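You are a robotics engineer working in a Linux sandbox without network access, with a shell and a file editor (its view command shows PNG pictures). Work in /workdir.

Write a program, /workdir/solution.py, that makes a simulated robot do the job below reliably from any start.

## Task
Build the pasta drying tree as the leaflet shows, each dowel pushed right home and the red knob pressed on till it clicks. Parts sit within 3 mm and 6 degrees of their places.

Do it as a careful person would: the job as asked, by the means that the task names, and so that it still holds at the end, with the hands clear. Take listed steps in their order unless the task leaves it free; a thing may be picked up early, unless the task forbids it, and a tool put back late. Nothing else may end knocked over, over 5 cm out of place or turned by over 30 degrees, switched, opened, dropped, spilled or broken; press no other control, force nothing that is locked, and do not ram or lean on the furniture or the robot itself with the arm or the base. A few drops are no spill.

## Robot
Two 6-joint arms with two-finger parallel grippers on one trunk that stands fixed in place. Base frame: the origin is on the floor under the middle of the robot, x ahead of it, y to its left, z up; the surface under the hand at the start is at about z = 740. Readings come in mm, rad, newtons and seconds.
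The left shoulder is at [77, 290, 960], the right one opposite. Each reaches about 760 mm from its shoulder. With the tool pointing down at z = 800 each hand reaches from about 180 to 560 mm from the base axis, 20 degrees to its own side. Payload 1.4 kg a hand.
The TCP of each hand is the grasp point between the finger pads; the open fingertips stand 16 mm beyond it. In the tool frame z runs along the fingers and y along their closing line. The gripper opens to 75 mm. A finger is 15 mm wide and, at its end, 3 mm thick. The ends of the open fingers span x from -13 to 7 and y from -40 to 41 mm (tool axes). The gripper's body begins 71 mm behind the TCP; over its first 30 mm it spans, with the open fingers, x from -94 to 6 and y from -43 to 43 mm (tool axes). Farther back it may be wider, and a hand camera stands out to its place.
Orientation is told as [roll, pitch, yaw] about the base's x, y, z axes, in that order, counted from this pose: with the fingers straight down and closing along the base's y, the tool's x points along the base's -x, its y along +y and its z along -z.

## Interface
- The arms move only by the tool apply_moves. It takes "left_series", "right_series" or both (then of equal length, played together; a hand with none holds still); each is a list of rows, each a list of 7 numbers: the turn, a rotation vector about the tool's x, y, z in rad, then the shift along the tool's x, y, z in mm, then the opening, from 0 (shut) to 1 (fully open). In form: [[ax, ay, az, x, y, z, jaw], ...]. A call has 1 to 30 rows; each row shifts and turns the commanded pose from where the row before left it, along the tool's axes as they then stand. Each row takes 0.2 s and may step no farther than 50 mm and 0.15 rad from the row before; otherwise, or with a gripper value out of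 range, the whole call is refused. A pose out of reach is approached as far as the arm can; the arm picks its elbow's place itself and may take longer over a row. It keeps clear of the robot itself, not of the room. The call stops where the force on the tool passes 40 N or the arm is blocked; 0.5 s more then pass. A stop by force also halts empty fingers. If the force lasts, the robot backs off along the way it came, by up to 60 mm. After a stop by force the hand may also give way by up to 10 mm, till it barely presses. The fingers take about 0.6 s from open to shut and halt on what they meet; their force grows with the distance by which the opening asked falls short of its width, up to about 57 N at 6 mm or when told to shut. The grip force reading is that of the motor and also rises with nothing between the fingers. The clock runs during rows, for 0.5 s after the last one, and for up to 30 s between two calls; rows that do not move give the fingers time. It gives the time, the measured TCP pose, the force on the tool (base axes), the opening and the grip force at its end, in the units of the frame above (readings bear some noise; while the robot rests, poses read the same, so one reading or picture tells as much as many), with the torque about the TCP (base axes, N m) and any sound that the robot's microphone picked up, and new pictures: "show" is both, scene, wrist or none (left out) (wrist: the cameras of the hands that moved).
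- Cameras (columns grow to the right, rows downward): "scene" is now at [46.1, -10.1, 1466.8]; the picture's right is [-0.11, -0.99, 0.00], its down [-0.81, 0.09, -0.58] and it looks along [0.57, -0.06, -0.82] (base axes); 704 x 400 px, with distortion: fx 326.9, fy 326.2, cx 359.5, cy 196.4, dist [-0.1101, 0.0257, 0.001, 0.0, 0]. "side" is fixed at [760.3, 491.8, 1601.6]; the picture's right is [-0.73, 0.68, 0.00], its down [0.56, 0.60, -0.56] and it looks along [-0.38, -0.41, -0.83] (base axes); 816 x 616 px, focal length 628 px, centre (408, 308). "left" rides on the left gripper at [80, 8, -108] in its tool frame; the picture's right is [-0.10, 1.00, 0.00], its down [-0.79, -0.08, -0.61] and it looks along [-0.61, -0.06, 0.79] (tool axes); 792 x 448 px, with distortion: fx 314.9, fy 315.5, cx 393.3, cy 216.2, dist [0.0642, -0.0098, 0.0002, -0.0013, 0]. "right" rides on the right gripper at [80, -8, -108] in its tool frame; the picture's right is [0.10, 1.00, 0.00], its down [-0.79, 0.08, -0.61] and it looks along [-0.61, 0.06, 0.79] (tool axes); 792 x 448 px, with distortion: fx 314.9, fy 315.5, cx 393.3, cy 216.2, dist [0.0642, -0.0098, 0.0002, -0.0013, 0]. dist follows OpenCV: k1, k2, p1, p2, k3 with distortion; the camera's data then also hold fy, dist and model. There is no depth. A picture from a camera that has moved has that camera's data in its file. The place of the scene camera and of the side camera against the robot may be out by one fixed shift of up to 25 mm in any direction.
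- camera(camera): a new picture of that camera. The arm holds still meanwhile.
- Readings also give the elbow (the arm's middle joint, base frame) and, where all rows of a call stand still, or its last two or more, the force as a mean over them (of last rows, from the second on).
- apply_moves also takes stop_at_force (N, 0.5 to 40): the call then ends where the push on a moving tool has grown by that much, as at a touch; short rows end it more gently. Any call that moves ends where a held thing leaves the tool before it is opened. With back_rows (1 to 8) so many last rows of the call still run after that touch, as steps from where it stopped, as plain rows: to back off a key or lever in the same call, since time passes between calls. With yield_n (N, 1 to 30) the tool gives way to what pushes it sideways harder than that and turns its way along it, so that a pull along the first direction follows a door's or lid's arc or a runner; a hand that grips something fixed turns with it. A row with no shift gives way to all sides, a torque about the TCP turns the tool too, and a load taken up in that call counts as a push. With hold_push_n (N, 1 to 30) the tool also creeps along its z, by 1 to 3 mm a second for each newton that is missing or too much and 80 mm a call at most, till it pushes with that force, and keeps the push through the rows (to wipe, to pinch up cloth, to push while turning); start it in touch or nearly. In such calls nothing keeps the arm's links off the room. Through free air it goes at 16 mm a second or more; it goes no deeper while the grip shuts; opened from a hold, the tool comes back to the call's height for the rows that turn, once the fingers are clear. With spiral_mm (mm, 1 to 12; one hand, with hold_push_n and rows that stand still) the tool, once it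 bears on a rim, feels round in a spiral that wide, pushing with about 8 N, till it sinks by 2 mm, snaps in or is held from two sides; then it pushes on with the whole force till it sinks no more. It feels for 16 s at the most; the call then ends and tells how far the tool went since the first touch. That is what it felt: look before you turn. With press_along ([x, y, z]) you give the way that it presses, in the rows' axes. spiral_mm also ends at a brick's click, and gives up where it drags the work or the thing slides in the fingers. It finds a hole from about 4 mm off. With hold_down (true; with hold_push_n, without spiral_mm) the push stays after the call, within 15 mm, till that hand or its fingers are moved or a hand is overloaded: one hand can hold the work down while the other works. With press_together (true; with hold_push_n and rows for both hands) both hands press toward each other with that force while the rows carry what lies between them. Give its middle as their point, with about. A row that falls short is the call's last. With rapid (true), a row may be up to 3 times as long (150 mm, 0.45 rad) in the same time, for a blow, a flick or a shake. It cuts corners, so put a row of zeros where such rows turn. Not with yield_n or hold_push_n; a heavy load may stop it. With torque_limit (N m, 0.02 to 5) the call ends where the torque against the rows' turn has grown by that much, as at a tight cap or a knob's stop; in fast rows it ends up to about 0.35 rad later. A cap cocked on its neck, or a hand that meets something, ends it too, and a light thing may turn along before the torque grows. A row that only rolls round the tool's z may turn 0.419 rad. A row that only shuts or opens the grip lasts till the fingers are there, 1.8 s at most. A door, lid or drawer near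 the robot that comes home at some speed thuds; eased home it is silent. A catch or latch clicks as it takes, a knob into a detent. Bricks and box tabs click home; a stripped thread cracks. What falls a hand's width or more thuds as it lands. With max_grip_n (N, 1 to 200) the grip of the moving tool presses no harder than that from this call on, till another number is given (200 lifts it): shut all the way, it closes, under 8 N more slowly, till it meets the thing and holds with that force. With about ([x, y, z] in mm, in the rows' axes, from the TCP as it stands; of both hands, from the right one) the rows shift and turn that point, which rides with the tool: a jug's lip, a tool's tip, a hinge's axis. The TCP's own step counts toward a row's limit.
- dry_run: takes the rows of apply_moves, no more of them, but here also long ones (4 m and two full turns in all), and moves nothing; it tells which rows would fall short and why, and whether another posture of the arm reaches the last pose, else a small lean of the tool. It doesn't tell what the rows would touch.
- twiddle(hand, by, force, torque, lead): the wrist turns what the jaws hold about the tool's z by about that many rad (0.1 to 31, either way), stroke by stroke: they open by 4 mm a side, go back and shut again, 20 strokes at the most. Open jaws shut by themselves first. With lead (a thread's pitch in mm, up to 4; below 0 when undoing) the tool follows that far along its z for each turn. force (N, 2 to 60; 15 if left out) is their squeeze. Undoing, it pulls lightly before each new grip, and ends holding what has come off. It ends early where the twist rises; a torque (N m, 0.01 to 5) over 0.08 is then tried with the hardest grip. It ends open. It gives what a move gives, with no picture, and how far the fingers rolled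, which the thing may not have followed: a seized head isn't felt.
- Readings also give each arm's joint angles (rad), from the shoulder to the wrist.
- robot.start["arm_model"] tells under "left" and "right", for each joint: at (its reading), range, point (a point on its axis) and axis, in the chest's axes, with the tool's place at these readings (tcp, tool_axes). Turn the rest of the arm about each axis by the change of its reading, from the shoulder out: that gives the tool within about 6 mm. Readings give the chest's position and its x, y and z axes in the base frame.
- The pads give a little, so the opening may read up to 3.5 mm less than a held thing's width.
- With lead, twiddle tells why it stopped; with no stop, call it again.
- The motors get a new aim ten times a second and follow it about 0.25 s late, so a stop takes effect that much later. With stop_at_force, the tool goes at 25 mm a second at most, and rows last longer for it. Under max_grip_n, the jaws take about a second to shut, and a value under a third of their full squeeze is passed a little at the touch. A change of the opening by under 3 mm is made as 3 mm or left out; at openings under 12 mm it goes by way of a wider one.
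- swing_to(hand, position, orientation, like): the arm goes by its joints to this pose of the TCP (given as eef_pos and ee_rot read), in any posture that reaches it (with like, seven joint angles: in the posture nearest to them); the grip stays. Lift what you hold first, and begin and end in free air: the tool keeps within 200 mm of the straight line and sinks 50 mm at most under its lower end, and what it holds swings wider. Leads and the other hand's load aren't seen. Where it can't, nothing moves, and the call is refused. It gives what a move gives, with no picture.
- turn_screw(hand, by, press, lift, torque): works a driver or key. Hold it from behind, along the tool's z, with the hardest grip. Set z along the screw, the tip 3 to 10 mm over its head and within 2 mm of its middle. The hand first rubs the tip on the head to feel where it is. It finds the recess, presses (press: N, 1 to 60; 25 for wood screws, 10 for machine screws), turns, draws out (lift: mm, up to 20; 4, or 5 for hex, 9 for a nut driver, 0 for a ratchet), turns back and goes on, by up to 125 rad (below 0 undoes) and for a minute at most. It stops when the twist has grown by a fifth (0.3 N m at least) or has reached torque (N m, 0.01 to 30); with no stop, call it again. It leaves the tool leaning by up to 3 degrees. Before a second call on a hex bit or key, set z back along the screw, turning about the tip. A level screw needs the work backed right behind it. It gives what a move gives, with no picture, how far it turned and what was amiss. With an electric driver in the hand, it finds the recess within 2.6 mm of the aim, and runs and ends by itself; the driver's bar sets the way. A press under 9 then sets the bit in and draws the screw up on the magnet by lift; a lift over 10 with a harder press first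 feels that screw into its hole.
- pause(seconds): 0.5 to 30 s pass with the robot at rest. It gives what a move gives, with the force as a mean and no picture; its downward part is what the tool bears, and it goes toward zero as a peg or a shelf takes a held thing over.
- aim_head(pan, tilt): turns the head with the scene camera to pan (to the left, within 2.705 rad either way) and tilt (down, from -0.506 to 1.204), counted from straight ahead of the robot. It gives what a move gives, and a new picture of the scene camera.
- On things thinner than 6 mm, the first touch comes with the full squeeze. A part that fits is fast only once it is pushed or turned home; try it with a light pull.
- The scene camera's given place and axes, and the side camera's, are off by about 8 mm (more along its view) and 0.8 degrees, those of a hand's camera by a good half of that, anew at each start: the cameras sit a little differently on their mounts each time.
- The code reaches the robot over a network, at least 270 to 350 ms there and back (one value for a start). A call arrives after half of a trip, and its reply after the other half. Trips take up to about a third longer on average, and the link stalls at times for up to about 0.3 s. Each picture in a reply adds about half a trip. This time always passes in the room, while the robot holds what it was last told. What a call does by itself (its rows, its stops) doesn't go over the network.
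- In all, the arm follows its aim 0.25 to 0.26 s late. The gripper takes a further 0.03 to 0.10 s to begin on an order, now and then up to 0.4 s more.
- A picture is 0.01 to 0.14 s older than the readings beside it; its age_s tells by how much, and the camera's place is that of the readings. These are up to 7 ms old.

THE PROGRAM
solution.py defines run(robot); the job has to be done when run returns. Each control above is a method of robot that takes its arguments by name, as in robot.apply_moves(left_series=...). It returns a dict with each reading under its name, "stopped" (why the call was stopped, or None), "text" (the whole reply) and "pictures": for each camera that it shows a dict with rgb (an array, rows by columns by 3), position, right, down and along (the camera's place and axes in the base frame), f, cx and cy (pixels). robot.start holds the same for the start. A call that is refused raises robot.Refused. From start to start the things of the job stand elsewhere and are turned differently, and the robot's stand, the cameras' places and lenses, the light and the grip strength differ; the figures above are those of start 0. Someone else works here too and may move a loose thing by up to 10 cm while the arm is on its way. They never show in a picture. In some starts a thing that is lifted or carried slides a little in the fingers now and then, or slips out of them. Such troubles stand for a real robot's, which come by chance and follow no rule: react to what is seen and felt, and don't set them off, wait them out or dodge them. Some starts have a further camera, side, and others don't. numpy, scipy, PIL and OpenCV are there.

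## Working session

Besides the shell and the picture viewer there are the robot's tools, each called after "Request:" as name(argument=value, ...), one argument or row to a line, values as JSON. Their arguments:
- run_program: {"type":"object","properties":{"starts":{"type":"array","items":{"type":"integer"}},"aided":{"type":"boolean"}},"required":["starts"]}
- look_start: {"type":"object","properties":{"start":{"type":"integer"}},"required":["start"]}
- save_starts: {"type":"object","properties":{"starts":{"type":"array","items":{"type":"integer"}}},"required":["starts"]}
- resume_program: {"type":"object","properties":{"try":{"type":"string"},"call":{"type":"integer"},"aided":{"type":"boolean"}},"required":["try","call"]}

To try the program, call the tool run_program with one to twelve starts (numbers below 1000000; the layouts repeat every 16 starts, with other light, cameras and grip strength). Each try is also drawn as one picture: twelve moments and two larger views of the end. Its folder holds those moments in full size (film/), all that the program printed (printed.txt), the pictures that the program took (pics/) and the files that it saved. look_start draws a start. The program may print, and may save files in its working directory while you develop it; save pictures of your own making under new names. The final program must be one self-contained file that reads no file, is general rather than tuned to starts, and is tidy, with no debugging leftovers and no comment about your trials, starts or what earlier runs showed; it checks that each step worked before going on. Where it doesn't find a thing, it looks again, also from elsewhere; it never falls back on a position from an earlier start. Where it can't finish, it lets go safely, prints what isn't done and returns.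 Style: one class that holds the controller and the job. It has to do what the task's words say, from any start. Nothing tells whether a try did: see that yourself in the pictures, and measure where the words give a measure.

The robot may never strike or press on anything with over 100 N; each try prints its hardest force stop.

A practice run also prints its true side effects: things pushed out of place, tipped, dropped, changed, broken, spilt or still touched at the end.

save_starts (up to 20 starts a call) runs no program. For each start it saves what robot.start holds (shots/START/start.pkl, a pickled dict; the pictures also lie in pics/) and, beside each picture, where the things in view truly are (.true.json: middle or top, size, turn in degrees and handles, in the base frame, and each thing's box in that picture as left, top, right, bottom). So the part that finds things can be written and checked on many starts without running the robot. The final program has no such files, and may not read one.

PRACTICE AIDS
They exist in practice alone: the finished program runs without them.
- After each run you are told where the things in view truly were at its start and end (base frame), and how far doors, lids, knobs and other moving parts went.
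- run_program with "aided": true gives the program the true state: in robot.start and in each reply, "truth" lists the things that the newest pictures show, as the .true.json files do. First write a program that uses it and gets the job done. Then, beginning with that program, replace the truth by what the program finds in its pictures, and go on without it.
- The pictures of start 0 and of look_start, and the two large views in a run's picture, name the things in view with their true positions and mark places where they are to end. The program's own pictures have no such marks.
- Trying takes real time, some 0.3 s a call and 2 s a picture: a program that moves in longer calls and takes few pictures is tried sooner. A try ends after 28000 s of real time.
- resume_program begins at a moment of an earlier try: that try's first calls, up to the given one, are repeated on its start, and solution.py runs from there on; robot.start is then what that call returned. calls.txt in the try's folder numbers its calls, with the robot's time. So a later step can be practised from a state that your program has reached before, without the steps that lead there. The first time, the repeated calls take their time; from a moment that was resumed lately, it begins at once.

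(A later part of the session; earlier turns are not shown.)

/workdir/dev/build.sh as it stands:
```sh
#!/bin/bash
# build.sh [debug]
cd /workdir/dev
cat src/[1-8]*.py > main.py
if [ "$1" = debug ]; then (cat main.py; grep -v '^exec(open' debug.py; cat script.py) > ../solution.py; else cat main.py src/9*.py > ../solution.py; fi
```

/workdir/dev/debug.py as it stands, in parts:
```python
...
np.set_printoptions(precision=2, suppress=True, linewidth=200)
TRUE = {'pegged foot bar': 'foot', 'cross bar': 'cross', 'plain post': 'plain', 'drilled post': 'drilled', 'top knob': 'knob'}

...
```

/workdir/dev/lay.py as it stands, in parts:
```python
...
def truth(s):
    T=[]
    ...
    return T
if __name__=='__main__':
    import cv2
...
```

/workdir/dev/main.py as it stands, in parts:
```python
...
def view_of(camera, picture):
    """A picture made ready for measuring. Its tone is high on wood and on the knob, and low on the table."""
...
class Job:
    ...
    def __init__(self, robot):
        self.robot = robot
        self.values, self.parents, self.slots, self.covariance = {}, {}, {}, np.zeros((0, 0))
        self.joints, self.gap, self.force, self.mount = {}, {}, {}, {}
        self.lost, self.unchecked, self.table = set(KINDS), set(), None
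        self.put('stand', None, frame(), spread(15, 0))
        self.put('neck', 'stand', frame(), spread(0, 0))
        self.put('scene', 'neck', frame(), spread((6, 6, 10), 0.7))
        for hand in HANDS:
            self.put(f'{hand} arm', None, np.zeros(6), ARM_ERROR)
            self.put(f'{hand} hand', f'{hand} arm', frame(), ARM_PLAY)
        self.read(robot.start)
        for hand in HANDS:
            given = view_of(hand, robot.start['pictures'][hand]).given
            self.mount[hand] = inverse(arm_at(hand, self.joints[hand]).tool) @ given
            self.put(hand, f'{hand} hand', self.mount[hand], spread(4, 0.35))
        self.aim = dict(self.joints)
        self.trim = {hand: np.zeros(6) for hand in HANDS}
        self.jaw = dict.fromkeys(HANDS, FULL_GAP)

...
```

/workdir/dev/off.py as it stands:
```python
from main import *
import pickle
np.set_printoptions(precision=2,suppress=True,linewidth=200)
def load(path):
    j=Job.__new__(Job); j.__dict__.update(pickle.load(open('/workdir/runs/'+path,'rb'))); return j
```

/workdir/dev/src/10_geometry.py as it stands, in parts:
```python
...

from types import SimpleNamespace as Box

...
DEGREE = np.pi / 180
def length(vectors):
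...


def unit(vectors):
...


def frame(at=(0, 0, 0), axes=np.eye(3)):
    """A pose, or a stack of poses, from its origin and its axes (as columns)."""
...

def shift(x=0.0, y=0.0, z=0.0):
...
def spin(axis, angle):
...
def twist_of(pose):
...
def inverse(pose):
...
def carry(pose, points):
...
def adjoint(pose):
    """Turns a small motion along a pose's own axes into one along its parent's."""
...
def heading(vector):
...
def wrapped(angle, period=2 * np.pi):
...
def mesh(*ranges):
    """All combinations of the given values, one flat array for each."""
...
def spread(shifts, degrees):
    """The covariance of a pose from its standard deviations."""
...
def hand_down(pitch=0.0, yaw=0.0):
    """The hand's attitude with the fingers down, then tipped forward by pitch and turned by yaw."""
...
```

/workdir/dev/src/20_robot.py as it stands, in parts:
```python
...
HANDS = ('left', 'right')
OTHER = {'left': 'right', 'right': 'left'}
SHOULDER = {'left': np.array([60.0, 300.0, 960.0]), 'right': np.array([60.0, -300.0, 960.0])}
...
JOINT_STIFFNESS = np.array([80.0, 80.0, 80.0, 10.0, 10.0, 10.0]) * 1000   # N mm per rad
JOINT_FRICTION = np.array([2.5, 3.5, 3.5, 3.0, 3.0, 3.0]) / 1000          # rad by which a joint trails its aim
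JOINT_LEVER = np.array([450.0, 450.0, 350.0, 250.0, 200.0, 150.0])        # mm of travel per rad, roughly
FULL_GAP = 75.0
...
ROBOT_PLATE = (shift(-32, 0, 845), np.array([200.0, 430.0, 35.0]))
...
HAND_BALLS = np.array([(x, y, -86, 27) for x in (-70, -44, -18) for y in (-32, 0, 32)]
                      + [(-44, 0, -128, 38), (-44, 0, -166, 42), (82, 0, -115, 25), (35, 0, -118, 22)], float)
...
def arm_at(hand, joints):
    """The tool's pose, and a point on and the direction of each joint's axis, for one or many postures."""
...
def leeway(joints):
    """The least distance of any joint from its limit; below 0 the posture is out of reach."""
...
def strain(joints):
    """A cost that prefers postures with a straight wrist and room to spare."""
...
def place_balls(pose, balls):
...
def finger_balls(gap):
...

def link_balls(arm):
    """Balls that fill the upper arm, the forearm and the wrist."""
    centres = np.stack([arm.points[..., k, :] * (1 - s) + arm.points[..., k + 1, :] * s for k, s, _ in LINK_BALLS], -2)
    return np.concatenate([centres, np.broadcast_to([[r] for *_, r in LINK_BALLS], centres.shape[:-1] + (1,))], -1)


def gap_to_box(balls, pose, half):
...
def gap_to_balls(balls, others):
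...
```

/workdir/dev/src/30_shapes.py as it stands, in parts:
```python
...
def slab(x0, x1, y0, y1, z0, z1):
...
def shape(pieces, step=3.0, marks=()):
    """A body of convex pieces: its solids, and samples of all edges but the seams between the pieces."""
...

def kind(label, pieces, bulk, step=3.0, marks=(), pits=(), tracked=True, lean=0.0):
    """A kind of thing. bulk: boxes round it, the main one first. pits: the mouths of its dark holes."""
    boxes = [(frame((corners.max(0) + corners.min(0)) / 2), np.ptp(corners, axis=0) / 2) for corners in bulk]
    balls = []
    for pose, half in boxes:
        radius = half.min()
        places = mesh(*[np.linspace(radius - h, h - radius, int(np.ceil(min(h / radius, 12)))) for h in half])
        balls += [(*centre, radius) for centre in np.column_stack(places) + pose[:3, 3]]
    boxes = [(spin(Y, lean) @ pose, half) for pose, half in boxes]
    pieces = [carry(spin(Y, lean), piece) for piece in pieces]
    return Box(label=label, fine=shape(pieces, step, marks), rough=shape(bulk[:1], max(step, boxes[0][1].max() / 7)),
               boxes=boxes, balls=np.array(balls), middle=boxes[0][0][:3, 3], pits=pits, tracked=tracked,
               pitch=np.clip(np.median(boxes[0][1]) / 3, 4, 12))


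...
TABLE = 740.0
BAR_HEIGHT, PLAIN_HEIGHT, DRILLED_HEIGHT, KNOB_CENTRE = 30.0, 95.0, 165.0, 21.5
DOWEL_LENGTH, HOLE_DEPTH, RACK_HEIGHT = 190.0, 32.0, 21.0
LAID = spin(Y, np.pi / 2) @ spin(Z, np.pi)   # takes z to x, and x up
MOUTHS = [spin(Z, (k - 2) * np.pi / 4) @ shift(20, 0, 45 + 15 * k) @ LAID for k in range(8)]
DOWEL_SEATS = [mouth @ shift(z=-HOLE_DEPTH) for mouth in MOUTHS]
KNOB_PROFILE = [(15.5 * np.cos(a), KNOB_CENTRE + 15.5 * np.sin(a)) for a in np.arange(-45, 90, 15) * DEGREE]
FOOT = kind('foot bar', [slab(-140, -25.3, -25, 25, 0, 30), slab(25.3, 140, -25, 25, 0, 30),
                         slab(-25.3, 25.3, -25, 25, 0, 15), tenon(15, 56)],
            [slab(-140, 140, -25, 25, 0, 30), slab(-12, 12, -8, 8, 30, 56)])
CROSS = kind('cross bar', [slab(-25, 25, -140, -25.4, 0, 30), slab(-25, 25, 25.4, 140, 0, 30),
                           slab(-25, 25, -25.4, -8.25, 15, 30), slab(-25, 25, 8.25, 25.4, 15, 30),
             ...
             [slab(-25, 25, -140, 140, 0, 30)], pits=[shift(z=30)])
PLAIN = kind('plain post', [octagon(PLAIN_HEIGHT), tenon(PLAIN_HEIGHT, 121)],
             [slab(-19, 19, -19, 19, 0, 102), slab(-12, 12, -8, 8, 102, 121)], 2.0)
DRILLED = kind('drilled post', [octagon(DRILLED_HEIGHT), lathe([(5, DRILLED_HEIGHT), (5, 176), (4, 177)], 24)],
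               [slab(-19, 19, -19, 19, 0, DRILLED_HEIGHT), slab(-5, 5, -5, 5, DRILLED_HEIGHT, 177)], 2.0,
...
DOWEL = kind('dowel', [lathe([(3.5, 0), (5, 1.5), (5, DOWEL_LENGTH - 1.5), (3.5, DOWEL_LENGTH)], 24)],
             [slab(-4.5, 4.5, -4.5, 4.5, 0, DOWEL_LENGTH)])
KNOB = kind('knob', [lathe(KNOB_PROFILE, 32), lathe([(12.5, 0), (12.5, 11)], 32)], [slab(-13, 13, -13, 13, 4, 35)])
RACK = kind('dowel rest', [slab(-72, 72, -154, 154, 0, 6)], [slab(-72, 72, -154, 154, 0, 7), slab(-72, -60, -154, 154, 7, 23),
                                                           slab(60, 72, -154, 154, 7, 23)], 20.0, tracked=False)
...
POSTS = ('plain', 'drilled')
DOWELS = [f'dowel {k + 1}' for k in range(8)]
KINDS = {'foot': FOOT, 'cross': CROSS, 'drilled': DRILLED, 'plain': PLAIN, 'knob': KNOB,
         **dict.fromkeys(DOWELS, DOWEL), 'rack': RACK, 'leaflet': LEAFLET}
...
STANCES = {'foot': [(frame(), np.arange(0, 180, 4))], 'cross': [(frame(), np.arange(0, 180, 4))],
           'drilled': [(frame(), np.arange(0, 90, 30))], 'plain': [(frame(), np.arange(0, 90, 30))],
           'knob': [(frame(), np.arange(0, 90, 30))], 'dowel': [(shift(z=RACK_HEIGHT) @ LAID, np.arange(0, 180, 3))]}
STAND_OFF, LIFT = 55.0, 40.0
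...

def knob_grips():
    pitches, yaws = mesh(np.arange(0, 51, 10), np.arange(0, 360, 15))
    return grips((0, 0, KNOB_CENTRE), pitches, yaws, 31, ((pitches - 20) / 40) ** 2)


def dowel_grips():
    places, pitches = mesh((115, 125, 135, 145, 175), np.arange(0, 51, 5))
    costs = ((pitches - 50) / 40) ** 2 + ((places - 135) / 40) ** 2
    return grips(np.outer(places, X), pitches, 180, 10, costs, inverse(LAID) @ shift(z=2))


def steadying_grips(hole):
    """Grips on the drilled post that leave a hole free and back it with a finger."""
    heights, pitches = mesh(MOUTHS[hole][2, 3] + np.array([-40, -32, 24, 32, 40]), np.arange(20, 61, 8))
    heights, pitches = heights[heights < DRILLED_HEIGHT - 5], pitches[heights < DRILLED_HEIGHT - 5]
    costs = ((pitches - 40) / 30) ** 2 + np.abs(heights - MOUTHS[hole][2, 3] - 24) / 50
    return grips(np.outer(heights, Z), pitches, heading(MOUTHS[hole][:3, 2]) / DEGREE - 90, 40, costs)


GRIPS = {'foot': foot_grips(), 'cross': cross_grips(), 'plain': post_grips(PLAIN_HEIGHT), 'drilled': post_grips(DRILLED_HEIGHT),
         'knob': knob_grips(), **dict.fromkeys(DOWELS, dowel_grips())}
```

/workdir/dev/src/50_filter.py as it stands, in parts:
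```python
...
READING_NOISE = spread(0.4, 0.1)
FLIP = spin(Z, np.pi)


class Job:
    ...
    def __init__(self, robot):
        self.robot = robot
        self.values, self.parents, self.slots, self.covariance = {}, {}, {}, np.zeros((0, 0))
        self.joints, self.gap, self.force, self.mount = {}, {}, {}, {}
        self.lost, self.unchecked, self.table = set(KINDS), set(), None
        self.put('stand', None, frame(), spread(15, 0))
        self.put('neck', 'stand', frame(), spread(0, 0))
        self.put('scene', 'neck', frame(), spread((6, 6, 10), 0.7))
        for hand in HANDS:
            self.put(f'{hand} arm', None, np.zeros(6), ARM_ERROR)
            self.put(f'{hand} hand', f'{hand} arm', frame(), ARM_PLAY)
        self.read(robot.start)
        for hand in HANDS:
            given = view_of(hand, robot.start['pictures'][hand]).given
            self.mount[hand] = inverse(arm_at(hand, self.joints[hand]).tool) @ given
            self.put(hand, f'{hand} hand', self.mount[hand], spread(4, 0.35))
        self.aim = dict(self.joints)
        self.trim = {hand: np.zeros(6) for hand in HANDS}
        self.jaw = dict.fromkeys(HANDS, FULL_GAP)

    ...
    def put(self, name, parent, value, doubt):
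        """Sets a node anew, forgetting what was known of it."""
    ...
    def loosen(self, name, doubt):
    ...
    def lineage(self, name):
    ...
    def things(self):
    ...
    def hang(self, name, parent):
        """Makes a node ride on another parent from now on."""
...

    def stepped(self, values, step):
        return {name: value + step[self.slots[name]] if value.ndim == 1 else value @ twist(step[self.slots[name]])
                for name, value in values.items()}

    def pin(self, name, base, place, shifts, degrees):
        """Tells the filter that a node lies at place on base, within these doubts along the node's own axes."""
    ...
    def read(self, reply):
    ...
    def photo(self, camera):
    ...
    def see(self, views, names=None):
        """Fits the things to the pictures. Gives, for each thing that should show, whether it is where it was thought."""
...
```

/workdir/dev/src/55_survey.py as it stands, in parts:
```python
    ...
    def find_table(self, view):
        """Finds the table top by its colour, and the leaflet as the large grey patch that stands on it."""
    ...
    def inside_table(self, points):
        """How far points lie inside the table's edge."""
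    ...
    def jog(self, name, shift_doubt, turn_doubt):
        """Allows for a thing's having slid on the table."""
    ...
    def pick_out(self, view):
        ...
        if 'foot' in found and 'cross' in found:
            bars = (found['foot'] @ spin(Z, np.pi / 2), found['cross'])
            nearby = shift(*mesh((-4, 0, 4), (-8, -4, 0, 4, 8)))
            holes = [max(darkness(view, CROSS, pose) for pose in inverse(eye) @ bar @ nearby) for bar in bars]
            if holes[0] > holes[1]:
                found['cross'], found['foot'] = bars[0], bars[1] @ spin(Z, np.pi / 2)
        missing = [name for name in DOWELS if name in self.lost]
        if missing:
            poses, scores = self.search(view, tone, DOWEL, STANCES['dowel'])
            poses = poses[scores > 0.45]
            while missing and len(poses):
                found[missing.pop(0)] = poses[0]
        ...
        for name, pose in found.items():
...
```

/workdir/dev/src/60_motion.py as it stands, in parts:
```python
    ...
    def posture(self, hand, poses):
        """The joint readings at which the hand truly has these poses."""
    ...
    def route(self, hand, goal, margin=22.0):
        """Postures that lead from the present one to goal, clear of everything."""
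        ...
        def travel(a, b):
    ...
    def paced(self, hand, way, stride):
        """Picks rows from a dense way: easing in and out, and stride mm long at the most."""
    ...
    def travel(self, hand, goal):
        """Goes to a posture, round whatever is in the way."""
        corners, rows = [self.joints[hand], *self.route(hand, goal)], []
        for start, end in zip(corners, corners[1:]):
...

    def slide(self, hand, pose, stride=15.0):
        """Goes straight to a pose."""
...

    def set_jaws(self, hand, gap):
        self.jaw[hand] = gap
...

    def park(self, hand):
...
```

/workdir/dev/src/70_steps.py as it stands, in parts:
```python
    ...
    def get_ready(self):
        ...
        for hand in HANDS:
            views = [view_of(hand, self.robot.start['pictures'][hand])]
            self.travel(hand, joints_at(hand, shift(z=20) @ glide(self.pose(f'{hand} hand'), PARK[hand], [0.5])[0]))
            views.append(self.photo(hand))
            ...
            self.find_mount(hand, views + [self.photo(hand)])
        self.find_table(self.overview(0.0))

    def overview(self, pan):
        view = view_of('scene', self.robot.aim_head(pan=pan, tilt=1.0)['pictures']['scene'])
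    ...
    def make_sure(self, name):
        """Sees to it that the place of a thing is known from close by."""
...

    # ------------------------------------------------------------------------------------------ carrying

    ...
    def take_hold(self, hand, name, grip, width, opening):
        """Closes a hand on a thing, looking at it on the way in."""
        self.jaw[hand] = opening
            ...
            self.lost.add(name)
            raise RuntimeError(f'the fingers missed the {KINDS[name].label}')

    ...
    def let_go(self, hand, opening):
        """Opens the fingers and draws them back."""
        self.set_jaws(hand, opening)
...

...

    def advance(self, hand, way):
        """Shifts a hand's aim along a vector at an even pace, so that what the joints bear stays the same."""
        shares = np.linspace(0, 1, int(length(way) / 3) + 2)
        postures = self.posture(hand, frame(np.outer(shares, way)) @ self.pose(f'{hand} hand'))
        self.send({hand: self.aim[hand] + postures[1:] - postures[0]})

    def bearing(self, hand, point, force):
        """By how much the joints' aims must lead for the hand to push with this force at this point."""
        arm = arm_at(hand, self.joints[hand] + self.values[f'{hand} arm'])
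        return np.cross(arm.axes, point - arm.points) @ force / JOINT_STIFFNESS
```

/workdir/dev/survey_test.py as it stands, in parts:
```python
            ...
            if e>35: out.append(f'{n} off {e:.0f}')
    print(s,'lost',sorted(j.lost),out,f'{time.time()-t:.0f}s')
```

```bash
cd /workdir/dev; cp -r src src_v1; python3 - <<'E'
import re
p='src/30_shapes.py'; s=open(p).read()
s=s.replace('''def kind(label, pieces, bulk, step=3.0, marks=(), pits=(), tracked=True, lean=0.0):
    """A kind of thing. bulk: boxes round it, the main one first. pits: the mouths of its dark holes."""''','''def kind(label, pieces, bulk, step=3.0, marks=(), pits=(), twins=frame()[None], tracked=True, lean=0.0):
    """A kind of thing.

    bulk: boxes round it, the main one first. pits: the mouths of its dark holes. twins: turns that leave it as it is.
    """''')
s=s.replace("middle=boxes[0][0][:3, 3], pits=pits, tracked=tracked,","middle=boxes[0][0][:3, 3], pits=pits, twins=twins, tracked=tracked,")
s=s.replace("DOWEL_LENGTH, HOLE_DEPTH, RACK_HEIGHT = 190.0, 32.0, 21.0","DOWEL_LENGTH, HOLE_DEPTH, RACK_HEIGHT = 190.0, 30.0, 21.0\nFLIP = spin(Z, np.pi)\nSPINS = spin(Z, np.arange(0, 360, 15) * DEGREE)")
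s=s.replace("[slab(-4.5, 4.5, -4.5, 4.5, 0, DOWEL_LENGTH)])","[slab(-4.5, 4.5, -4.5, 4.5, 0, DOWEL_LENGTH)],\n             twins=np.vstack([SPINS, shift(z=DOWEL_LENGTH) @ spin(X, np.pi) @ SPINS]))")
s=s.replace("[slab(-13, 13, -13, 13, 4, 35)])","[slab(-13, 13, -13, 13, 4, 35)], twins=SPINS)")
a=s.index('def knob_grips'); b=s.index('GRIPS = {')
s=s[:a]+'''def knob_grips():
    pitches = np.arange(0, 61, 5)
    return grips((0, 0, KNOB_CENTRE), pitches, 0, 31, ((pitches - 20) / 40) ** 2)


def dowel_grips():
    places, heights, pitches = mesh((115, 125, 135, 145, 175), (2, 9), np.arange(10, 51, 5))
    costs = ((pitches - 50) / 40) ** 2 + ((places - 135) / 40) ** 2 + 3.0 * (heights > 2)
    return grips(np.c_[places, 0 * places, heights], pitches, 180, 10, costs, inverse(LAID))


def steadying_grips(holes):
    """Grips on the drilled post level with one of these holes, from behind it and to one side."""
    holes, rises, pitches = mesh(holes, (0, 8), np.arange(36, 69, 8))
    costs = ((pitches - 68) / 30) ** 2 + 0.3 * (rises == 0)
    return grips(np.outer(MOUTHS[holes, 2, 3] + rises, Z), pitches, heading(MOUTHS[holes, :3, 2]) / DEGREE - 45, 40, costs)


'''+s[b:]
s=s.replace("MOUTHS = [spin(Z, (k - 2) * np.pi / 4) @ shift(20, 0, 45 + 15 * k) @ LAID for k in range(8)]\nDOWEL_SEATS = [mouth @ shift(z=-HOLE_DEPTH) for mouth in MOUTHS]",
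"MOUTHS = np.array([spin(Z, (k - 2) * np.pi / 4) @ shift(20, 0, 45 + 15 * k) @ LAID for k in range(8)])\nDOWEL_SEATS = MOUTHS @ shift(z=-HOLE_DEPTH)")
s=s.replace('''         'knob': knob_grips(), **dict.fromkeys(DOWELS, dowel_grips())}
''','''         'knob': knob_grips(), **dict.fromkeys(DOWELS, dowel_grips())}

# How the parts join: on what, in which of these seats, how deep, how much too high to aim, and the force that ends it.
JOINS = {'cross': Box(base='foot', seats=np.array([frame(), FLIP]), depth=41.0, high=0.0, firm=8.0),
         'plain': Box(base='foot', seats=shift(z=BAR_HEIGHT) @ np.array([frame(), FLIP]), depth=26.0, high=0.0, firm=8.0),
         'drilled': Box(base='plain', seats=shift(z=PLAIN_HEIGHT) @ np.array([frame(), FLIP]), depth=22.0, high=0.0, firm=8.0),
         'knob': Box(base='drilled', seats=shift(z=DRILLED_HEIGHT) @ SPINS, depth=12.0, high=0.0, firm=8.0)}
DOWEL_JOINS = [Box(base='drilled', seats=seat @ SPINS, depth=HOLE_DEPTH, high=1.2, firm=8.0) for seat in DOWEL_SEATS]
''')
open(p,'w').write(s)

p='src/50_filter.py'; s=open(p).read()
s=s.replace("FLIP = spin(Z, np.pi)\n","""BEST_SITE = np.array([400.0, -60.0])
SITE_RADIUS = 165.0                # round the post, the table has to be free for the base to turn
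PUSH_HEADING = 103 * DEGREE        # where a hole points while its dowel is pushed in
STRONGEST_PUSH = 33.0              # N
PUSHER, HOLDER = 'left', 'right'
""")
s=s.replace("""        self.lost, self.unchecked, self.table = set(KINDS), set(), None
""","""        self.lost, self.unchecked, self.table, self.site = set(KINDS), set(), None, None
        self.taken, self.seats, self.filled, self.dowel_force = {}, {}, {}, 0.0
""")
s=s.replace('''    def stepped(self''','''    def uproot(self, name, parent):
        """Hangs one of several joined parts on another parent, and the rest of them on that part."""
        chain = [node for node in self.lineage(name) if node in KINDS]
        for node, below in zip(chain, [parent] + chain):
            self.hang(node, below)

    def relabel(self, name, twin):
        """Takes a symmetric thing to lie turned by one of its twins."""
        change = np.eye(len(self.covariance))
        change[self.slots[name], self.slots[name]] = adjoint(inverse(twin))
        self.covariance = change @ self.covariance @ change.T
        self.values[name] = self.values[name] @ twin

    def stepped(self''')
open(p,'w').write(s)

p='src/60_motion.py'; s=open(p).read()
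s=s.replace('''    def set_jaws(self''','''    def advance(self, hand, way):
        """Shifts a hand's aim along a vector at an even pace, so that what the joints bear stays the same."""
        shares = np.linspace(0, 1, int(length(way) / 3) + 2)
        postures = self.posture(hand, frame(np.outer(shares, way)) @ self.pose(f'{hand} hand'))
        self.send({hand: self.aim[hand] + postures[1:] - postures[0]})

    def lead(self, hand, joints, point, force):
        """By how much the joints' aims must lead these postures for the hand to push with this force at this point."""
        arm = arm_at(hand, joints + self.values[f'{hand} arm'])
        return np.cross(arm.axes, point - arm.points) @ force / JOINT_STIFFNESS

    def lean(self, postures, point=np.zeros(3), forces=None):
        """Makes hands push from these postures with these forces, or with none; they get there in step."""
        aims = {hand: joints + self.trim[hand] + (self.lead(hand, joints, point, forces[hand]) if forces else 0)
                for hand, joints in postures.items()}
        count = 2 + int(max(length((aim - self.aim[hand]) * JOINT_LEVER) for hand, aim in aims.items()) / 8)
        return self.send({hand: np.linspace(self.aim[hand], aim, count + 1)[1:] for hand, aim in aims.items()})

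    def set_jaws(self''')
s=s.replace("corners, rows = [self.joints[hand], *self.route(hand, goal)], []","corners = [self.joints[hand], *self.route(hand, goal)]")
open(p,'w').write(s)

p='src/70_steps.py'; s=open(p).read()
s=s[:s.index('    # ------------------------------------------------------------------------------------------ carrying')]
s+='''    def confirm(self, names, *cameras):
        """Looks, and gives up the step unless the named things are where they were thought to be."""
        views = [self.photo(camera) for camera in cameras]
        seen = self.see(views)
        slid = [name for name in names if not seen.get(name, True)]
        if slid:
            for name in slid:
                if self.parents[name] is None:
                    self.jog(name, 10, 6)
                else:
                    self.loosen(name, spread(6, 7))
            seen = self.see(views)
        for name in slid:
            if not seen.get(name, False):
                self.lost.add([node for node in self.lineage(name) if node in KINDS][-1])
                raise RuntimeError(f'the {KINDS[name].label} is not where it was')

'''
open(p,'w').write(s)
E
cat > src/75_carry.py <<'E'
    # ------------------------------------------------------------------------------------------ planning

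    def ease(self, hand, holds, opening, layout, away, touch=()):
        """The cost of each of these poses for a hand that comes along its fingers, and can go by the vector away."""
        joints = self.posture(hand, np.array([holds, holds @ shift(z=-STAND_OFF), frame(away) @ holds]))
        costs, reached = np.full(holds.shape[:-2], np.inf), leeway(joints).min(0) > 0.02
        if reached.any():
            room = self.room(hand, joints[:2, reached], opening, layout, touch=touch).min(0)
            costs[reached] = np.where(room > 1, strain(joints[:, reached]).mean(0) + np.clip(10 - room, 0, None) / 10, np.inf)
        return costs

    def plan(self, name, goals, costs=0.0, away=LIFT * Z, hands=HANDS, grips=None, pose=None):
        """The best hand and grip for taking a thing to one of the goals, or None. costs are added by goal and grip."""
        grips, twins, plans = grips or GRIPS[name], KINDS[name].twins, []
        pose = self.pose(name) if pose is None else pose
        for hand in hands:
            taking = self.ease(hand, (pose @ twins)[:, None] @ grips.poses, grips.opening, {**self.layout(), name: pose}, LIFT * Z, [name])
            if np.isfinite(taking).any():
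                putting = costs + self.ease(hand, goals[:, None] @ grips.poses, grips.opening, self.layout(name), away)
                totals = grips.costs + taking.min(0) + putting.min(0)
                best = np.argmin(totals)
                plans.append(Box(hand=hand, grip=grips.poses[best], width=grips.widths[best], opening=grips.opening, cost=totals[best],
                                 twin=twins[np.argmin(taking[:, best])], goal=np.argmin(putting[:, best])))
        return min((plan for plan in plans if np.isfinite(plan.cost)), key=lambda plan: plan.cost, default=None)

    def clearance(self, balls, layout):
        """How far sets of balls keep from the things of a layout and from the table's edge."""
        gaps = [gap_to_box(balls, pose @ centre, half) for name, pose in layout.items() for centre, half in KINDS[name].boxes]
        return np.min(gaps + [(self.inside_table(balls) - balls[..., 3]).min(-1), gap_to_box(balls, *ROBOT_PLATE)], 0)

    def free_places(self, name):
        """Poses in which a thing can rest off the building site, the handiest first."""
        x, y, turns = mesh(np.arange(230, 560, 30), np.arange(-500, 301, 30), np.arange(0, 360, 30) * DEGREE)
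        stance = STANCES[name][0][0]
        poses = shift(x, y, TABLE) @ spin(Z, turns) @ shift(*-carry(stance, KINDS[name].middle)[:2]) @ stance
        balls = place_balls(poses, KINDS[name].balls)
        room = self.clearance(balls, self.layout(name))
        free = (room > 30) & ((length(balls[..., :2] - self.site) - balls[..., 3]).min(-1) > SITE_RADIUS + 10)
        shoulder = SHOULDER[PUSHER if name in DOWELS else HOLDER]
        costs = (np.abs(length(np.c_[x, y] - shoulder[:2]) - 330) / 60 + np.clip(80 - room, 0, None) / 20
                 + length(np.c_[x, y] - self.pose(name)[:2, 3]) / 300)
        return poses[[k for k in np.argsort(costs, kind='stable') if free[k]]]

    # ------------------------------------------------------------------------------------------ carrying

    def take_hold(self, name, plan):
        """Closes a hand on a thing, looking at it on the way in."""
        hand, other = plan.hand, OTHER[plan.hand]
        if other not in self.taken:
            self.park(other)
        self.relabel(name, plan.twin)
        self.jaw[hand] = plan.opening
        self.travel(hand, self.posture(hand, self.pose(name) @ plan.grip @ shift(z=-STAND_OFF)))
        self.confirm([name], hand)
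        self.slide(hand, self.pose(name) @ plan.grip @ shift(z=-22))
        self.confirm([name], hand)
        self.nudge(hand, self.pose(name) @ plan.grip, 1.2)
        self.taken[hand] = Box(name=name, plan=plan, origin=self.pose(name))
        self.set_jaws(hand, 0.0)
        if not self.holds(hand):
            self.let_go(hand)
            self.unchecked.add(name)
            raise RuntimeError(f'the fingers missed the {KINDS[name].label}')

    def holds(self, hand):
        width = self.taken[hand].plan.width
        return width - 5 < self.gap[hand] < width + 3

    def check_load(self, hand, *cameras):
        """Makes sure that a thing is still in the fingers, and measures how it lies in them."""
        name = self.taken[hand].name
        if not self.holds(hand):
            raise RuntimeError(f'the {KINDS[name].label} has slipped out')
        self.loosen(name, spread(1.5, 1.5))
        self.confirm([name], *cameras)

    def pick_up(self, name, plan):
        self.take_hold(name, plan)
        self.hang(name, f'{plan.hand} hand')
        self.slide(plan.hand, shift(z=LIFT) @ self.pose(f'{plan.hand} hand'))
        self.check_load(plan.hand, plan.hand)

    def let_go(self, hand):
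        """Opens the fingers and draws them back."""
        self.set_jaws(hand, self.taken.pop(hand).plan.opening)
        self.slide(hand, self.pose(f'{hand} hand') @ shift(z=-STAND_OFF), 20)
        self.trim[hand] = np.zeros(6)

    def holding(self, hand, pose):
        """The pose of a hand at which the thing that it holds has this pose."""
        return pose @ inverse(self.values[self.taken[hand].name])

    def ground(self, name, pose):
        """Tells the filter that a thing now rests on the table, as high and as level as at this pose."""
        self.uproot(name, None)
        self.loosen(name, spread(2, 2))
        upright = np.abs(pose[2, :3]) > 0.7
        self.pin(name, None, pose, np.where(upright, 0.05, 1e3), np.where(upright, 1e3, 0.03))

    def set_down(self, hand, pose):
        name = self.taken[hand].name
        self.travel(hand, self.posture(hand, self.holding(hand, shift(z=LIFT) @ pose)))
        self.check_load(hand, hand)
        self.nudge(hand, self.holding(hand, shift(z=6) @ pose), 1.5)
        self.slide(hand, self.holding(hand, shift(z=-3) @ pose), 5)
        self.ground(name, pose)
        self.let_go(hand)
        self.confirm([name], hand)

    def put_aside(self, name, onward=lambda pose: True):
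        """Moves a thing to a free place, if possible to one from which onward finds a plan."""
        self.make_sure(name)
        places = self.free_places(name)[:240]
        for first in range(0, len(places), 12):
            goals = places[first:first + 12]
            goals = goals[[bool(onward(goal)) for goal in goals]]
            plan = self.plan(name, goals) if len(goals) else None
            if plan:
                break
        else:
            goals = places
            plan = self.plan(name, goals) if len(goals) else None
        if plan is None:
            return self.tow(name)
        self.pick_up(name, plan)
        self.set_down(plan.hand, goals[plan.goal])

    def tow(self, name):
        """Draws a thing that no hand can grip nearer, with the fingertips on its top."""
        pose, (centre, half), tries = self.pose(name), KINDS[name].boxes[0], []
        axis = np.eye(3)[np.argmax(half)]
        alongs, pitches, yaws = mesh(np.linspace(-1, 1, 9) * (half.max() - 15), np.arange(20, 76, 5) * DEGREE, np.arange(-15, 16, 15) * DEGREE)
        points = carry(pose @ centre, np.outer(alongs, axis)) + np.abs(pose[2, :3]) @ half * Z
        for hand in HANDS:
            reach = points - SHOULDER[hand]
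            pulls = -130 * unit(reach * (1, 1, 0))
            starts = frame(points) @ hand_down(pitches, heading(reach) + yaws) @ shift(-3, 0, -17)
            joints = self.posture(hand, np.array([shift(z=25) @ starts, starts, frame(pulls / 2) @ starts, frame(pulls) @ starts]))
            room = self.room(hand, joints, 0.0, self.layout(name), KINDS[name].balls[:0]).min(0)
            costs = np.where(room > 0, strain(joints).mean(0) + pitches + np.clip(25 - room, 0, None) / 10, np.inf)
            best = np.argmin(costs)
            tries.append((costs[best], hand, inverse(pose) @ starts[best], pulls[best]))
        cost, hand, touch, pull = min(tries, key=lambda entry: entry[0])
        if not np.isfinite(cost):
            raise RuntimeError(f'no hand reaches the {KINDS[name].label}')
        self.park(OTHER[hand])
        self.jaw[hand] = 0.0
        self.travel(hand, self.posture(hand, shift(z=25) @ pose @ touch))
        self.confirm([name], hand)
        start = self.pose(name) @ touch
        self.nudge(hand, shift(z=5) @ start, 2.0)
        self.lost.add(name)
        way = frame(np.outer(np.r_[0, 0, np.linspace(0, 1, 18)], pull)) @ start
        postures, force = self.posture(hand, way), 4.0 * unit(pull) - 6.0 * Z
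        leads = np.array([self.lead(hand, joints, pose[:3, 3], force) for joints, pose in zip(postures, way)])
        self.lean({hand: postures[0]}, start[:3, 3], {hand: -6.0 * Z})
        self.send({hand: postures + self.trim[hand] + leads})
        self.lean({hand: self.joints[hand]})
        self.slide(hand, shift(z=LIFT) @ self.pose(f'{hand} hand'))
        self.set_jaws(hand, FULL_GAP)

    def fetch(self, name, goals, **options):
        """Picks a thing up with a grip that suits one of the goals; if need be it is first laid down more handily."""
        for _ in range(5):
            self.make_sure(name)
            plan = self.plan(name, goals, **options)
            if plan:
                self.pick_up(name, plan)
                return plan
            self.put_aside(name, lambda pose: self.plan(name, goals, pose=pose, **options))
        raise RuntimeError(f'there is no grip on the {KINDS[name].label}')

E
cat > src/80_join.py <<'E'
    # ------------------------------------------------------------------------------------------ joining

    def miss(self, name, base, place):
        """How a part lies off a place on its base, along and about the axes of that place."""
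        return twist_of(inverse(self.pose(base) @ place) @ self.pose(name))

    def is_home(self, name, base):
        miss = self.miss(name, base, self.seats[name])
        return length(miss[:3]) < 2.0 and length(miss[3:5]) < 4 * DEGREE

    def line_up(self, hand, name, base, place):
        """Steers a held part to a place on its base, by what both hands' cameras see.

        Every try has the same run-up, so that the joints' friction repeats itself and can be trimmed away.
        """
        ends = self.posture(hand, self.holding(hand, self.pose(base) @ place @ shift(z=(0, 10))))
        run_up = np.copysign(np.maximum(np.abs(ends[1] - ends[0]), 0.016), ends[1] - ends[0])
        for attempt in range(7):
            goal = self.posture(hand, self.holding(hand, self.pose(base) @ place))
            start = goal + self.trim[hand] - JOINT_FRICTION * np.sign(run_up) + run_up
            self.send({hand: np.vstack([self.paced(hand, start[None], 15), start - np.outer((0, 0.5, 1), run_up)])})
            self.trim[hand] = self.trim[hand] + np.clip(goal - self.joints[hand], -0.03, 0.03) / (attempt + 1.2)
            self.loosen(name, spread(0.2, 0.1))
            self.confirm([name, base], *HANDS)
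            if length(self.miss(name, base, place) * (1, 1, 0.3, 20, 20, 20)) < 0.75:
                break

    def feel(self, name, base):
        """Looks at a part that is being pushed, when it, its base and the arms may all have given way."""
        if base not in self.load(HOLDER):
            self.jog('foot', 0.5, 0.3)
        for hand in self.taken:
            self.loosen(f'{hand} hand', spread(1.5, 0.7))
            self.loosen(self.taken[hand].name, spread(0.5, 0.5))
        self.confirm([name, base], *HANDS)
        return self.miss(name, base, self.seats[name])[2]

    def enter(self, hand, name, join):
        """Gets the end of a held part into its joint. If it stops on the rim, it backs off and aims a little aside."""
        seat = self.seats[name]
        for aside in ((0, 0), (0, 0), (0.7, 0), (-0.7, 0), (0, 0.7), (0, -0.7)):
            self.line_up(hand, name, join.base, shift(z=join.high) @ seat @ shift(*aside, join.depth + 4))
            axis = (self.pose(join.base) @ seat)[:3, 2]
            self.advance(hand, -9 * axis)
            if self.feel(name, join.base) < join.depth - 2.5:
                return
            self.advance(hand, 12 * axis)
        raise RuntimeError(f'the {KINDS[name].label} does not go in')

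    def press(self, hand, name, join, force=0.0):
        """Pushes a part home with a growing force; a hand that holds the base pushes back. Gives the force it took."""
        rest = self.pose(join.base)
        home, left = rest @ self.seats[name], self.miss(name, join.base, self.seats[name])[2]
        holders = {other: rest for other in self.taken if other != hand}

        def push(height, force):
            poses = {hand: home @ shift(z=height), **holders}
            return self.lean({each: self.posture(each, self.holding(each, pose)) for each, pose in poses.items()},
                             home[:3, 3], {each: (-force if each == hand else force) * home[:3, 2] for each in poses})

        try:
            while left > 1.0 and force <= STRONGEST_PUSH:
                push(max(left - (3 if force else 10), -2), force)
                before, left = left, self.feel(name, join.base)
                force += 0.0 if before - left > 5 or left <= 1.0 else 2.0 if before - left > 1.5 else 3.0
            push(-2, min(STRONGEST_PUSH, max(join.firm, force + 4)))
            left = self.feel(name, join.base)
        finally:
            push(left, 0.0)
        return force

    def mount(self, name, join, costs=0.0, hands=HANDS, force=0.0):
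        """Fetches a part and puts it on; one that is on but not home is only pushed again. Gives the force it took."""
        base = join.base
        seats = self.pose(base) @ join.seats
        if self.parents.get(name) == base and name in self.things():
            plan = self.plan(name, (self.pose(base) @ self.seats[name])[None], away=np.zeros(3), hands=hands)
            if plan is None:
                raise RuntimeError(f'there is no grip on the {KINDS[name].label}')
            self.take_hold(name, Box(**{**vars(plan), 'twin': frame()}))
            self.hang(name, f'{plan.hand} hand')
        else:
            plan = self.fetch(name, seats, costs=costs, away=(join.depth + 25) * seats[0, :3, 2], hands=hands)
            self.seats[name] = join.seats[plan.goal]
            self.travel(plan.hand, self.posture(plan.hand, self.holding(plan.hand, seats[plan.goal] @ shift(z=join.depth + 25))))
        hand, seat = plan.hand, self.seats[name]
        if OTHER[hand] not in self.taken:
            self.watch(OTHER[hand], carry(self.pose(base) @ seat, join.depth * Z), 190, 0.7, [name, base])
        self.check_load(hand, *HANDS)
        if self.miss(name, base, seat)[2] > join.depth:
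            self.enter(hand, name, join)
        force = self.press(hand, name, join, force)
        self.hang(name, base)
        self.loosen(name, spread(0.7, 0.7))
        self.let_go(hand)
        self.confirm([name, base], *HANDS)
        if not self.is_home(name, base):
            raise RuntimeError(f'the {KINDS[name].label} is not home')
        self.pin(name, base, seat, (0.3, 0.3, 0.6), (0.6, 0.6, 1.5))
        return force

    # ------------------------------------------------------------------------------------------ the dowels

    def turn_tree(self, hole):
        """Turns the tree, stroke by stroke, till a hole faces the pushing hand, and keeps hold of the post."""
        for _ in range(8):
            now = self.pose('drilled')
            turn = wrapped(PUSH_HEADING - heading((now @ MOUTHS[hole])[:3, 2]))
            stroke = turn if abs(turn) < 56 * DEGREE else np.copysign(45 * DEGREE, turn)
            back = self.site - now[:2, 3]
            goal = shift(*back * min(1.0, 8 / max(length(back), 1e-3))) @ now @ spin(Z, stroke)
            plan = self.plan('drilled', goal[None], away=np.zeros(3), hands=[HOLDER],
                             grips=steadying_grips([hole] if stroke == turn else range(8)))
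            if plan is None:
                raise RuntimeError('there is no grip on the tree')
            self.take_hold('drilled', plan)
            self.uproot('drilled', f'{HOLDER} hand')
            self.check_load(HOLDER, HOLDER)
            self.slide(HOLDER, self.holding(HOLDER, goal @ spin(Z, 0.05 * stroke)))
            self.lean({HOLDER: self.joints[HOLDER]})
            for name in ('plain', 'foot'):
                self.loosen(name, spread(0.2, (0.3, 0.3, 1.5)))
            self.check_load(HOLDER, HOLDER)
            if stroke == turn and abs(wrapped(PUSH_HEADING - heading((self.pose('drilled') @ MOUTHS[hole])[:3, 2]))) < 10 * DEGREE:
                return
            self.release_tree()
        raise RuntimeError('the tree does not turn')

    def release_tree(self):
        now = self.pose('foot')
        self.ground('foot', shift(*now[:2, 3], TABLE) @ spin(Z, heading(now[:3, 0])))
        self.let_go(HOLDER)

    def pushing_costs(self, seats, grips):
        """For each seat and grip: how far the pusher's joints give, and how much the two arms' aims would clash."""
        joints = self.posture(PUSHER, seats[:, None] @ grips.poses)
        costs, reached = np.full(joints.shape[:-1], np.inf), leeway(joints) > 0
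        joints, point, force = joints[reached], seats[0, :3, 3], STRONGEST_PUSH * seats[0, :3, 2]
        leads = {PUSHER: self.lead(PUSHER, joints, point, -force), HOLDER: self.lead(HOLDER, self.joints[HOLDER], point, force)}
        gaps = [gap_to_balls(hand_balls(arm_at(PUSHER, joints + share * leads[PUSHER]).tool, grips.opening * (share == 0)),
                             hand_balls(arm_at(HOLDER, self.joints[HOLDER] + share * leads[HOLDER]).tool, self.gap[HOLDER]))
                for share in np.linspace(0, 1, 9)]
        costs[reached] = (6 * np.abs(leads[PUSHER]).max(-1) + np.clip(-5 - np.min(gaps, 0), 0, None) / 6 + np.clip(25 - gaps[0], 0, None) / 6
                          + 10 * np.clip(-0.1 - leeway(joints + leads[PUSHER]), 0, None))
        return costs

    def add_dowel(self, hole):
        if self.lost.intersection(['foot', *DOWELS]):
            self.survey()
        spare = [name for name in DOWELS if name in self.things() and self.parents[name] is None]
        if self.filled.get(hole) not in self.things() or self.filled[hole] in spare:
            if not spare:
                raise RuntimeError('no dowel is to be seen')
            self.filled[hole] = min(spare, key=lambda name: length(carry(self.pose(name), DOWEL.middle) - SHOULDER[PUSHER]))
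            self.make_sure(self.filled[hole])
        self.turn_tree(hole)
        join = DOWEL_JOINS[hole]
        costs = self.pushing_costs(self.pose('drilled') @ join.seats, GRIPS[DOWELS[0]])
        self.dowel_force = self.mount(self.filled[hole], join, costs, [PUSHER], max(3.0, self.dowel_force - 8))
        self.release_tree()

E
cat > src/85_job.py <<'E'
    # ------------------------------------------------------------------------------------------ the steps

    def choose_site(self):
        """Picks where the tree is to stand: handy for both arms, clear of the fixed things, with few parts in the way."""
        self.make_sure('foot')
        sites = np.column_stack(mesh(np.arange(360, 451, 10), np.arange(-140, 11, 10))).astype(float)
        circles = np.array([[[*site, TABLE + 15, SITE_RADIUS]] for site in sites])
        layout = self.layout()
        fixed = {name: pose for name, pose in layout.items() if name in ('rack', 'leaflet', *DOWELS)}
        costs = length((sites - BEST_SITE) / (30, 45)) ** 2 + np.clip(10 - self.clearance(circles, fixed), 0, None) / 3
        for name in {'knob', *POSTS}.intersection(layout):
            costs += 0.7 * (length(sites - layout[name][:2, 3]) < SITE_RADIUS + 10)
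        self.site = sites[np.argmin(costs)]

    def lay_foot(self):
        """Clears the site and lays the foot bar on it."""
        for name in ('cross', *POSTS, 'knob'):
            if name not in self.things():
                self.make_sure(name)
        self.choose_site()
        for name in (*POSTS, 'knob'):
            if length(self.pose(name)[:2, 3] - self.site) < SITE_RADIUS + 10:
                self.put_aside(name)
        turns = np.arange(0, 360, 10) * DEGREE
        goals = shift(*self.site, TABLE) @ spin(Z, turns)
        if self.clearance(place_balls(goals, FOOT.balls), self.layout('foot')).max() < 20:
            self.put_aside('cross')
        room = self.clearance(place_balls(goals, FOOT.balls), self.layout('foot'))
        costs = np.where(room > 15, np.clip(50 - room, 0, None) / 25 + 0.5 * np.cos(turns - PUSH_HEADING) ** 2, np.inf)
        plan = self.fetch('foot', goals, costs=costs[:, None])
        self.set_down(plan.hand, goals[plan.goal])

    def add_part(self, name):
        self.make_sure('foot')
        costs = 0.0
        if name == 'drilled':
            holes = self.pose('plain') @ JOINS[name].seats @ MOUTHS[0]
            costs = 0.3 * np.abs(wrapped(heading(holes[:, :3, 2]) - PUSH_HEADING))[:, None]
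        self.mount(name, JOINS[name], costs)

    def run(self):
        steps = [('finding the parts', self.get_ready), ('the foot bar', self.lay_foot)]
        steps += [(f'the {KINDS[name].label}', partial(self.add_part, name)) for name in ('cross', *POSTS)]
        steps += [(f'dowel {hole + 1}', partial(self.add_dowel, hole)) for hole in range(8)]
        steps += [('the knob', partial(self.add_part, 'knob'))]
        for number, (label, step) in enumerate(steps):
            if not self.attempt(label, step):
                print('Not done: ' + ', '.join(label for label, _ in steps[number:]) + '.')
                break
        for hand in HANDS:
            self.park(hand)

    def attempt(self, label, step):
        step()
        return True
E
python3 - <<'E'
p='/workdir/dev/src/10_geometry.py'; s=open(p).read()
s=s.replace("from types import SimpleNamespace as Box","from functools import partial\nfrom types import SimpleNamespace as Box"); open(p,'w').write(s)
p='/workdir/dev/src/20_robot.py'; s=open(p).read()
s=s.replace('''def link_balls(arm)''','''def hand_balls(tool, gap):
    return place_balls(tool, np.vstack([finger_balls(gap), HAND_BALLS]))


def link_balls(arm)'''); open(p,'w').write(s)
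p='/workdir/dev/src/30_shapes.py'; s=open(p).read()
s=s.replace("""           'knob': [(frame(), np.arange(0, 90, 30))], 'dowel': [(shift(z=RACK_HEIGHT) @ LAID, np.arange(0, 180, 3))]}""",
"""           'knob': [(frame(), np.arange(0, 90, 30))], **dict.fromkeys(DOWELS, [(shift(z=5) @ LAID, np.arange(0, 180, 3))])}
ON_RACK = [(shift(z=RACK_HEIGHT) @ LAID, np.arange(0, 180, 3))]"""); open(p,'w').write(s)
p='/workdir/dev/src/55_survey.py'; s=open(p).read()
s=s.replace("STANCES['dowel']","ON_RACK"); open(p,'w').write(s)
p='/workdir/dev/src/70_steps.py'; s=open(p).read()
s=s.replace("        self.find_table(self.overview(0.0))\n","        self.find_table(self.overview(0.0))\n        self.survey()\n"); open(p,'w').write(s)
E
cat > fake.py <<'E'
"""planning-only simulation with perfect knowledge"""
import sys,time,traceback
from off import *
from lay import truth
TRUE = {'pegged foot bar': 'foot', 'cross bar': 'cross', 'plain post': 'plain', 'drilled post': 'drilled', 'top knob': 'knob','dowel rest':'rack'}
class Fake(Job):
    def __init__(s,n,seed=None):
        start=pickle.load(open(f'/workdir/shots/{n}/start.pkl','rb'))
        super().__init__(Box(start=start)); s.n=n; s.log=[]; s.rng=np.random.default_rng(seed or 0); s.seed=seed
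        s.find_table(s.scene_view(start))
        k=0; T=truth(n)
        for t in T:
            name=TRUE.get(t['name']); P=shift(*t['centre'][:2],TABLE)@spin(Z,t['yaw']*DEGREE)
            if t['name']=='dowel': name=DOWELS[k]; k+=1; P=P@shift(-95,0,21)@LAID
            if name: s.put(name,None,P,spread(1,1)); s.lost.discard(name)
        if seed:
            for h in HANDS: s.values[h+' arm']=s.rng.normal(0,1.5*DEGREE,6)
    def scene_view(s,start):
        v=view_of('scene',start['pictures']['scene']); s.values['neck']=v.given; return v
    def get_ready(s):
        for h in HANDS: s.park(h)
    def send(s,ways,**o):
        for h,w in ways.items():
            s.aim[h]=w[-1]; s.joints[h]=w[-1]-s.trim[h]
            s.gap[h]=s.jaw[h] if h not in s.taken or s.jaw[h]>0 else s.taken[h].plan.width-1
        return {'text':''}
    def nudge(s,h,p,t=0): s.slide(h,p)
    def confirm(s,*a): pass
    def survey(s): pass
    def inspect(s,name): s.unchecked.discard(name)
    def watch(s,*a,**k):
        ok=super().watch(*a,**k)
        if not ok: s.log.append('NOWATCH')
        return ok
    def enter(s,hand,name,join): s.slide(hand,s.holding(hand,s.pose(join.base)@s.seats[name]@shift(z=join.depth-4)))
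    def press(s,hand,name,join,force=0):
        s.slide(hand,s.holding(hand,s.pose(join.base)@s.seats[name])); s.joints[hand]=s.posture(hand,s.holding(hand,s.pose(join.base)@s.seats[name])); return 10
    def take_hold(s,name,plan):
        g=plan.grip; 
        if name in DOWELS: d=f'p{np.degrees(np.arcsin(-g[2,2])):.0f}@{g[2,3]:.0f}'
        else: d=f'p{np.degrees(np.arccos(-g[2,2])):.0f}'
        s.log.append(f'{name.replace("dowel ","d")}:{plan.hand[0]}{d}c{plan.cost:.1f}' if not (name=='drilled' and s.parents[name]) else f'T{d}')
        super().take_hold(name,plan)
    def tow(s,name):
        P=s.pose(name); s.log.append('TOW '+name); super().tow(name); s.lost.discard(name)
        s.values[name]=shift(-60,0,0)@P@spin(Z,-0.6)
    def attempt(s,label,step):
        try: step(); return True
        except RuntimeError as e:
            s.log.append(f'FAIL {label}: {e}'); s.tb=traceback.format_exc(); return False
if __name__=='__main__':
    for n in map(int,sys.argv[1:]):
        t=time.time(); j=Fake(n%16,n//16); 
        try: j.run()
        except Exception: j.log.append(traceback.format_exc()[-500:])
        print(n,j.site,f'{time.time()-t:.0f}s',' '.join(j.log),flush=True)
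E
./build.sh debug; export OMP_NUM_THREADS=1 OPENBLAS_NUM_THREADS=1; timeout 500 python3 fake.py 7 0
```

```text
Not done: the foot bar, the cross bar, the plain post, the drilled post, dowel 1, dowel 2, dowel 3, dowel 4, dowel 5, dowel 6, dowel 7, dowel 8, the knob.
7 [450.  10.] 27s plain:rp8c0.3 foot:rp38c0.9 FAIL the foot bar: the right arm finds no free way                                   ~~~~~~~~~~^^^^^^^^^^^^
  File "/workdir/dev/main.py", line 1003, in route
    return self.route(hand, goal, margin / 2)
           ~~~~~~~~~~^^^^^^^^^^^^^^^^^^^^^^^^
  File "/workdir/dev/main.py", line 1003, in route
    return self.route(hand, goal, margin / 2)
           ~~~~~~~~~~^^^^^^^^^^^^^^^^^^^^^^^^
  File "/workdir/dev/main.py", line 1004, in route
    raise RuntimeError(f'the {hand} arm finds no free way')
RuntimeError: the right arm finds no free way

0 [370. -60.] 0s foot:lp6c0.7 cent call last):
  File "/workdir/dev/fake.py", line 54, in <module>
    try: j.run()
         ~~~~~^^
  File "/workdir/dev/main.py", line 1567, in run
    if not self.attempt(label, step):
           ~~~~~~~~~~~~^^^^^^^^^^^^^
  File "/workdir/dev/fake.py", line 48, in attempt
    try: step(); return True
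         ~~~~^^
  File "/workdir/dev/main.py", line 1559, in add_part
    self.mount(name, JOINS[name], costs)
    ~~~~~~~~~~^^^^^^^^^^^^^^^^^^^^^^^^^^
TypeError: 'dict' object is not callable
```

```bash
cd /workdir/dev; sed -i 's/self\.mount\[hand\]/self.bracket[hand]/g; s/self.joints, self.gap, self.force, self.mount = /self.joints, self.gap, self.force, self.bracket = /' src/*.py; ./build.sh debug; cat > t.py <<'E'
from fake import *
for n in range(16):
    j=Fake(n); P=j.pose('leaflet') if 'leaflet' in j.things() else frame()
    xs=np.arange(100,1100,10.); ys=np.arange(-900,900,10.)
    a=xs[j.inside_table(np.c_[xs,0*xs-50])>0]; b=ys[j.inside_table(np.c_[0*ys+400,ys])>0]
    print(n,P[:2,3].round(),np.degrees(heading(P[:3,0])).round(),j.pose('rack')[:2,3],np.degrees(heading(j.pose('rack')[:3,0])).round(),a[[0,-1]],b[[0,-1]],[ (t['centre'],t['yaw']) for t in truth(n) if t['name']=='leaflet'])
E
python3 t.py
```

```text
0 [ 483. -215.] -7.0 [413. 287.] -74.0 [250. 640.] [-610.  270.] []
1 [635. 257.] -1.0 [431. 370.] -91.0 [170. 860.] [-610.  600.] []
2 [ 411. -134.] -1.0 [350. 236.] -94.0 [180. 760.] [-300.  190.] []
3 [716. 217.] 3.0 [522. 196.] -118.0 [280. 980.] [-620.  580.] []
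4 [593. 350.] -7.0 [355. 360.] -96.0 [180. 850.] [-550.  660.] []
5 [509. 174.] 33.0 [392. 283.] -90.0 [210. 780.] [-670.  570.] [([703.0, 183.0, 873.0], -101.0)]
6 [745. 328.] -1.0 [521. 180.] -75.0 [ 300. 1010.] [-460.  560.] []
7 [ 505. -227.] 45.0 [372. 362.] -94.0 [230. 940.] [-550.  300.] []
8 [565. 298.] -1.0 [394. 419.] -90.0 [180. 800.] [-540.  640.] []Traceback (most recent call last):
  File "/workdir/dev/t.py", line 6, in <module>
    print(n,P[:2,3].round(),np.degrees(heading(P[:3,0])).round(),j.pose('rack')[:2,3],np.degrees(heading(j.pose('rack')[:3,0])).round(),a[[0,-1]],b[[0,-1]],[ (t['centre'],t['yaw']) for t in truth(n) if t['name']=='leaflet'])
                                                                                                                                        ~^^^^^^^^
IndexError: index 0 is out of bounds for axis 0 with size 0
```

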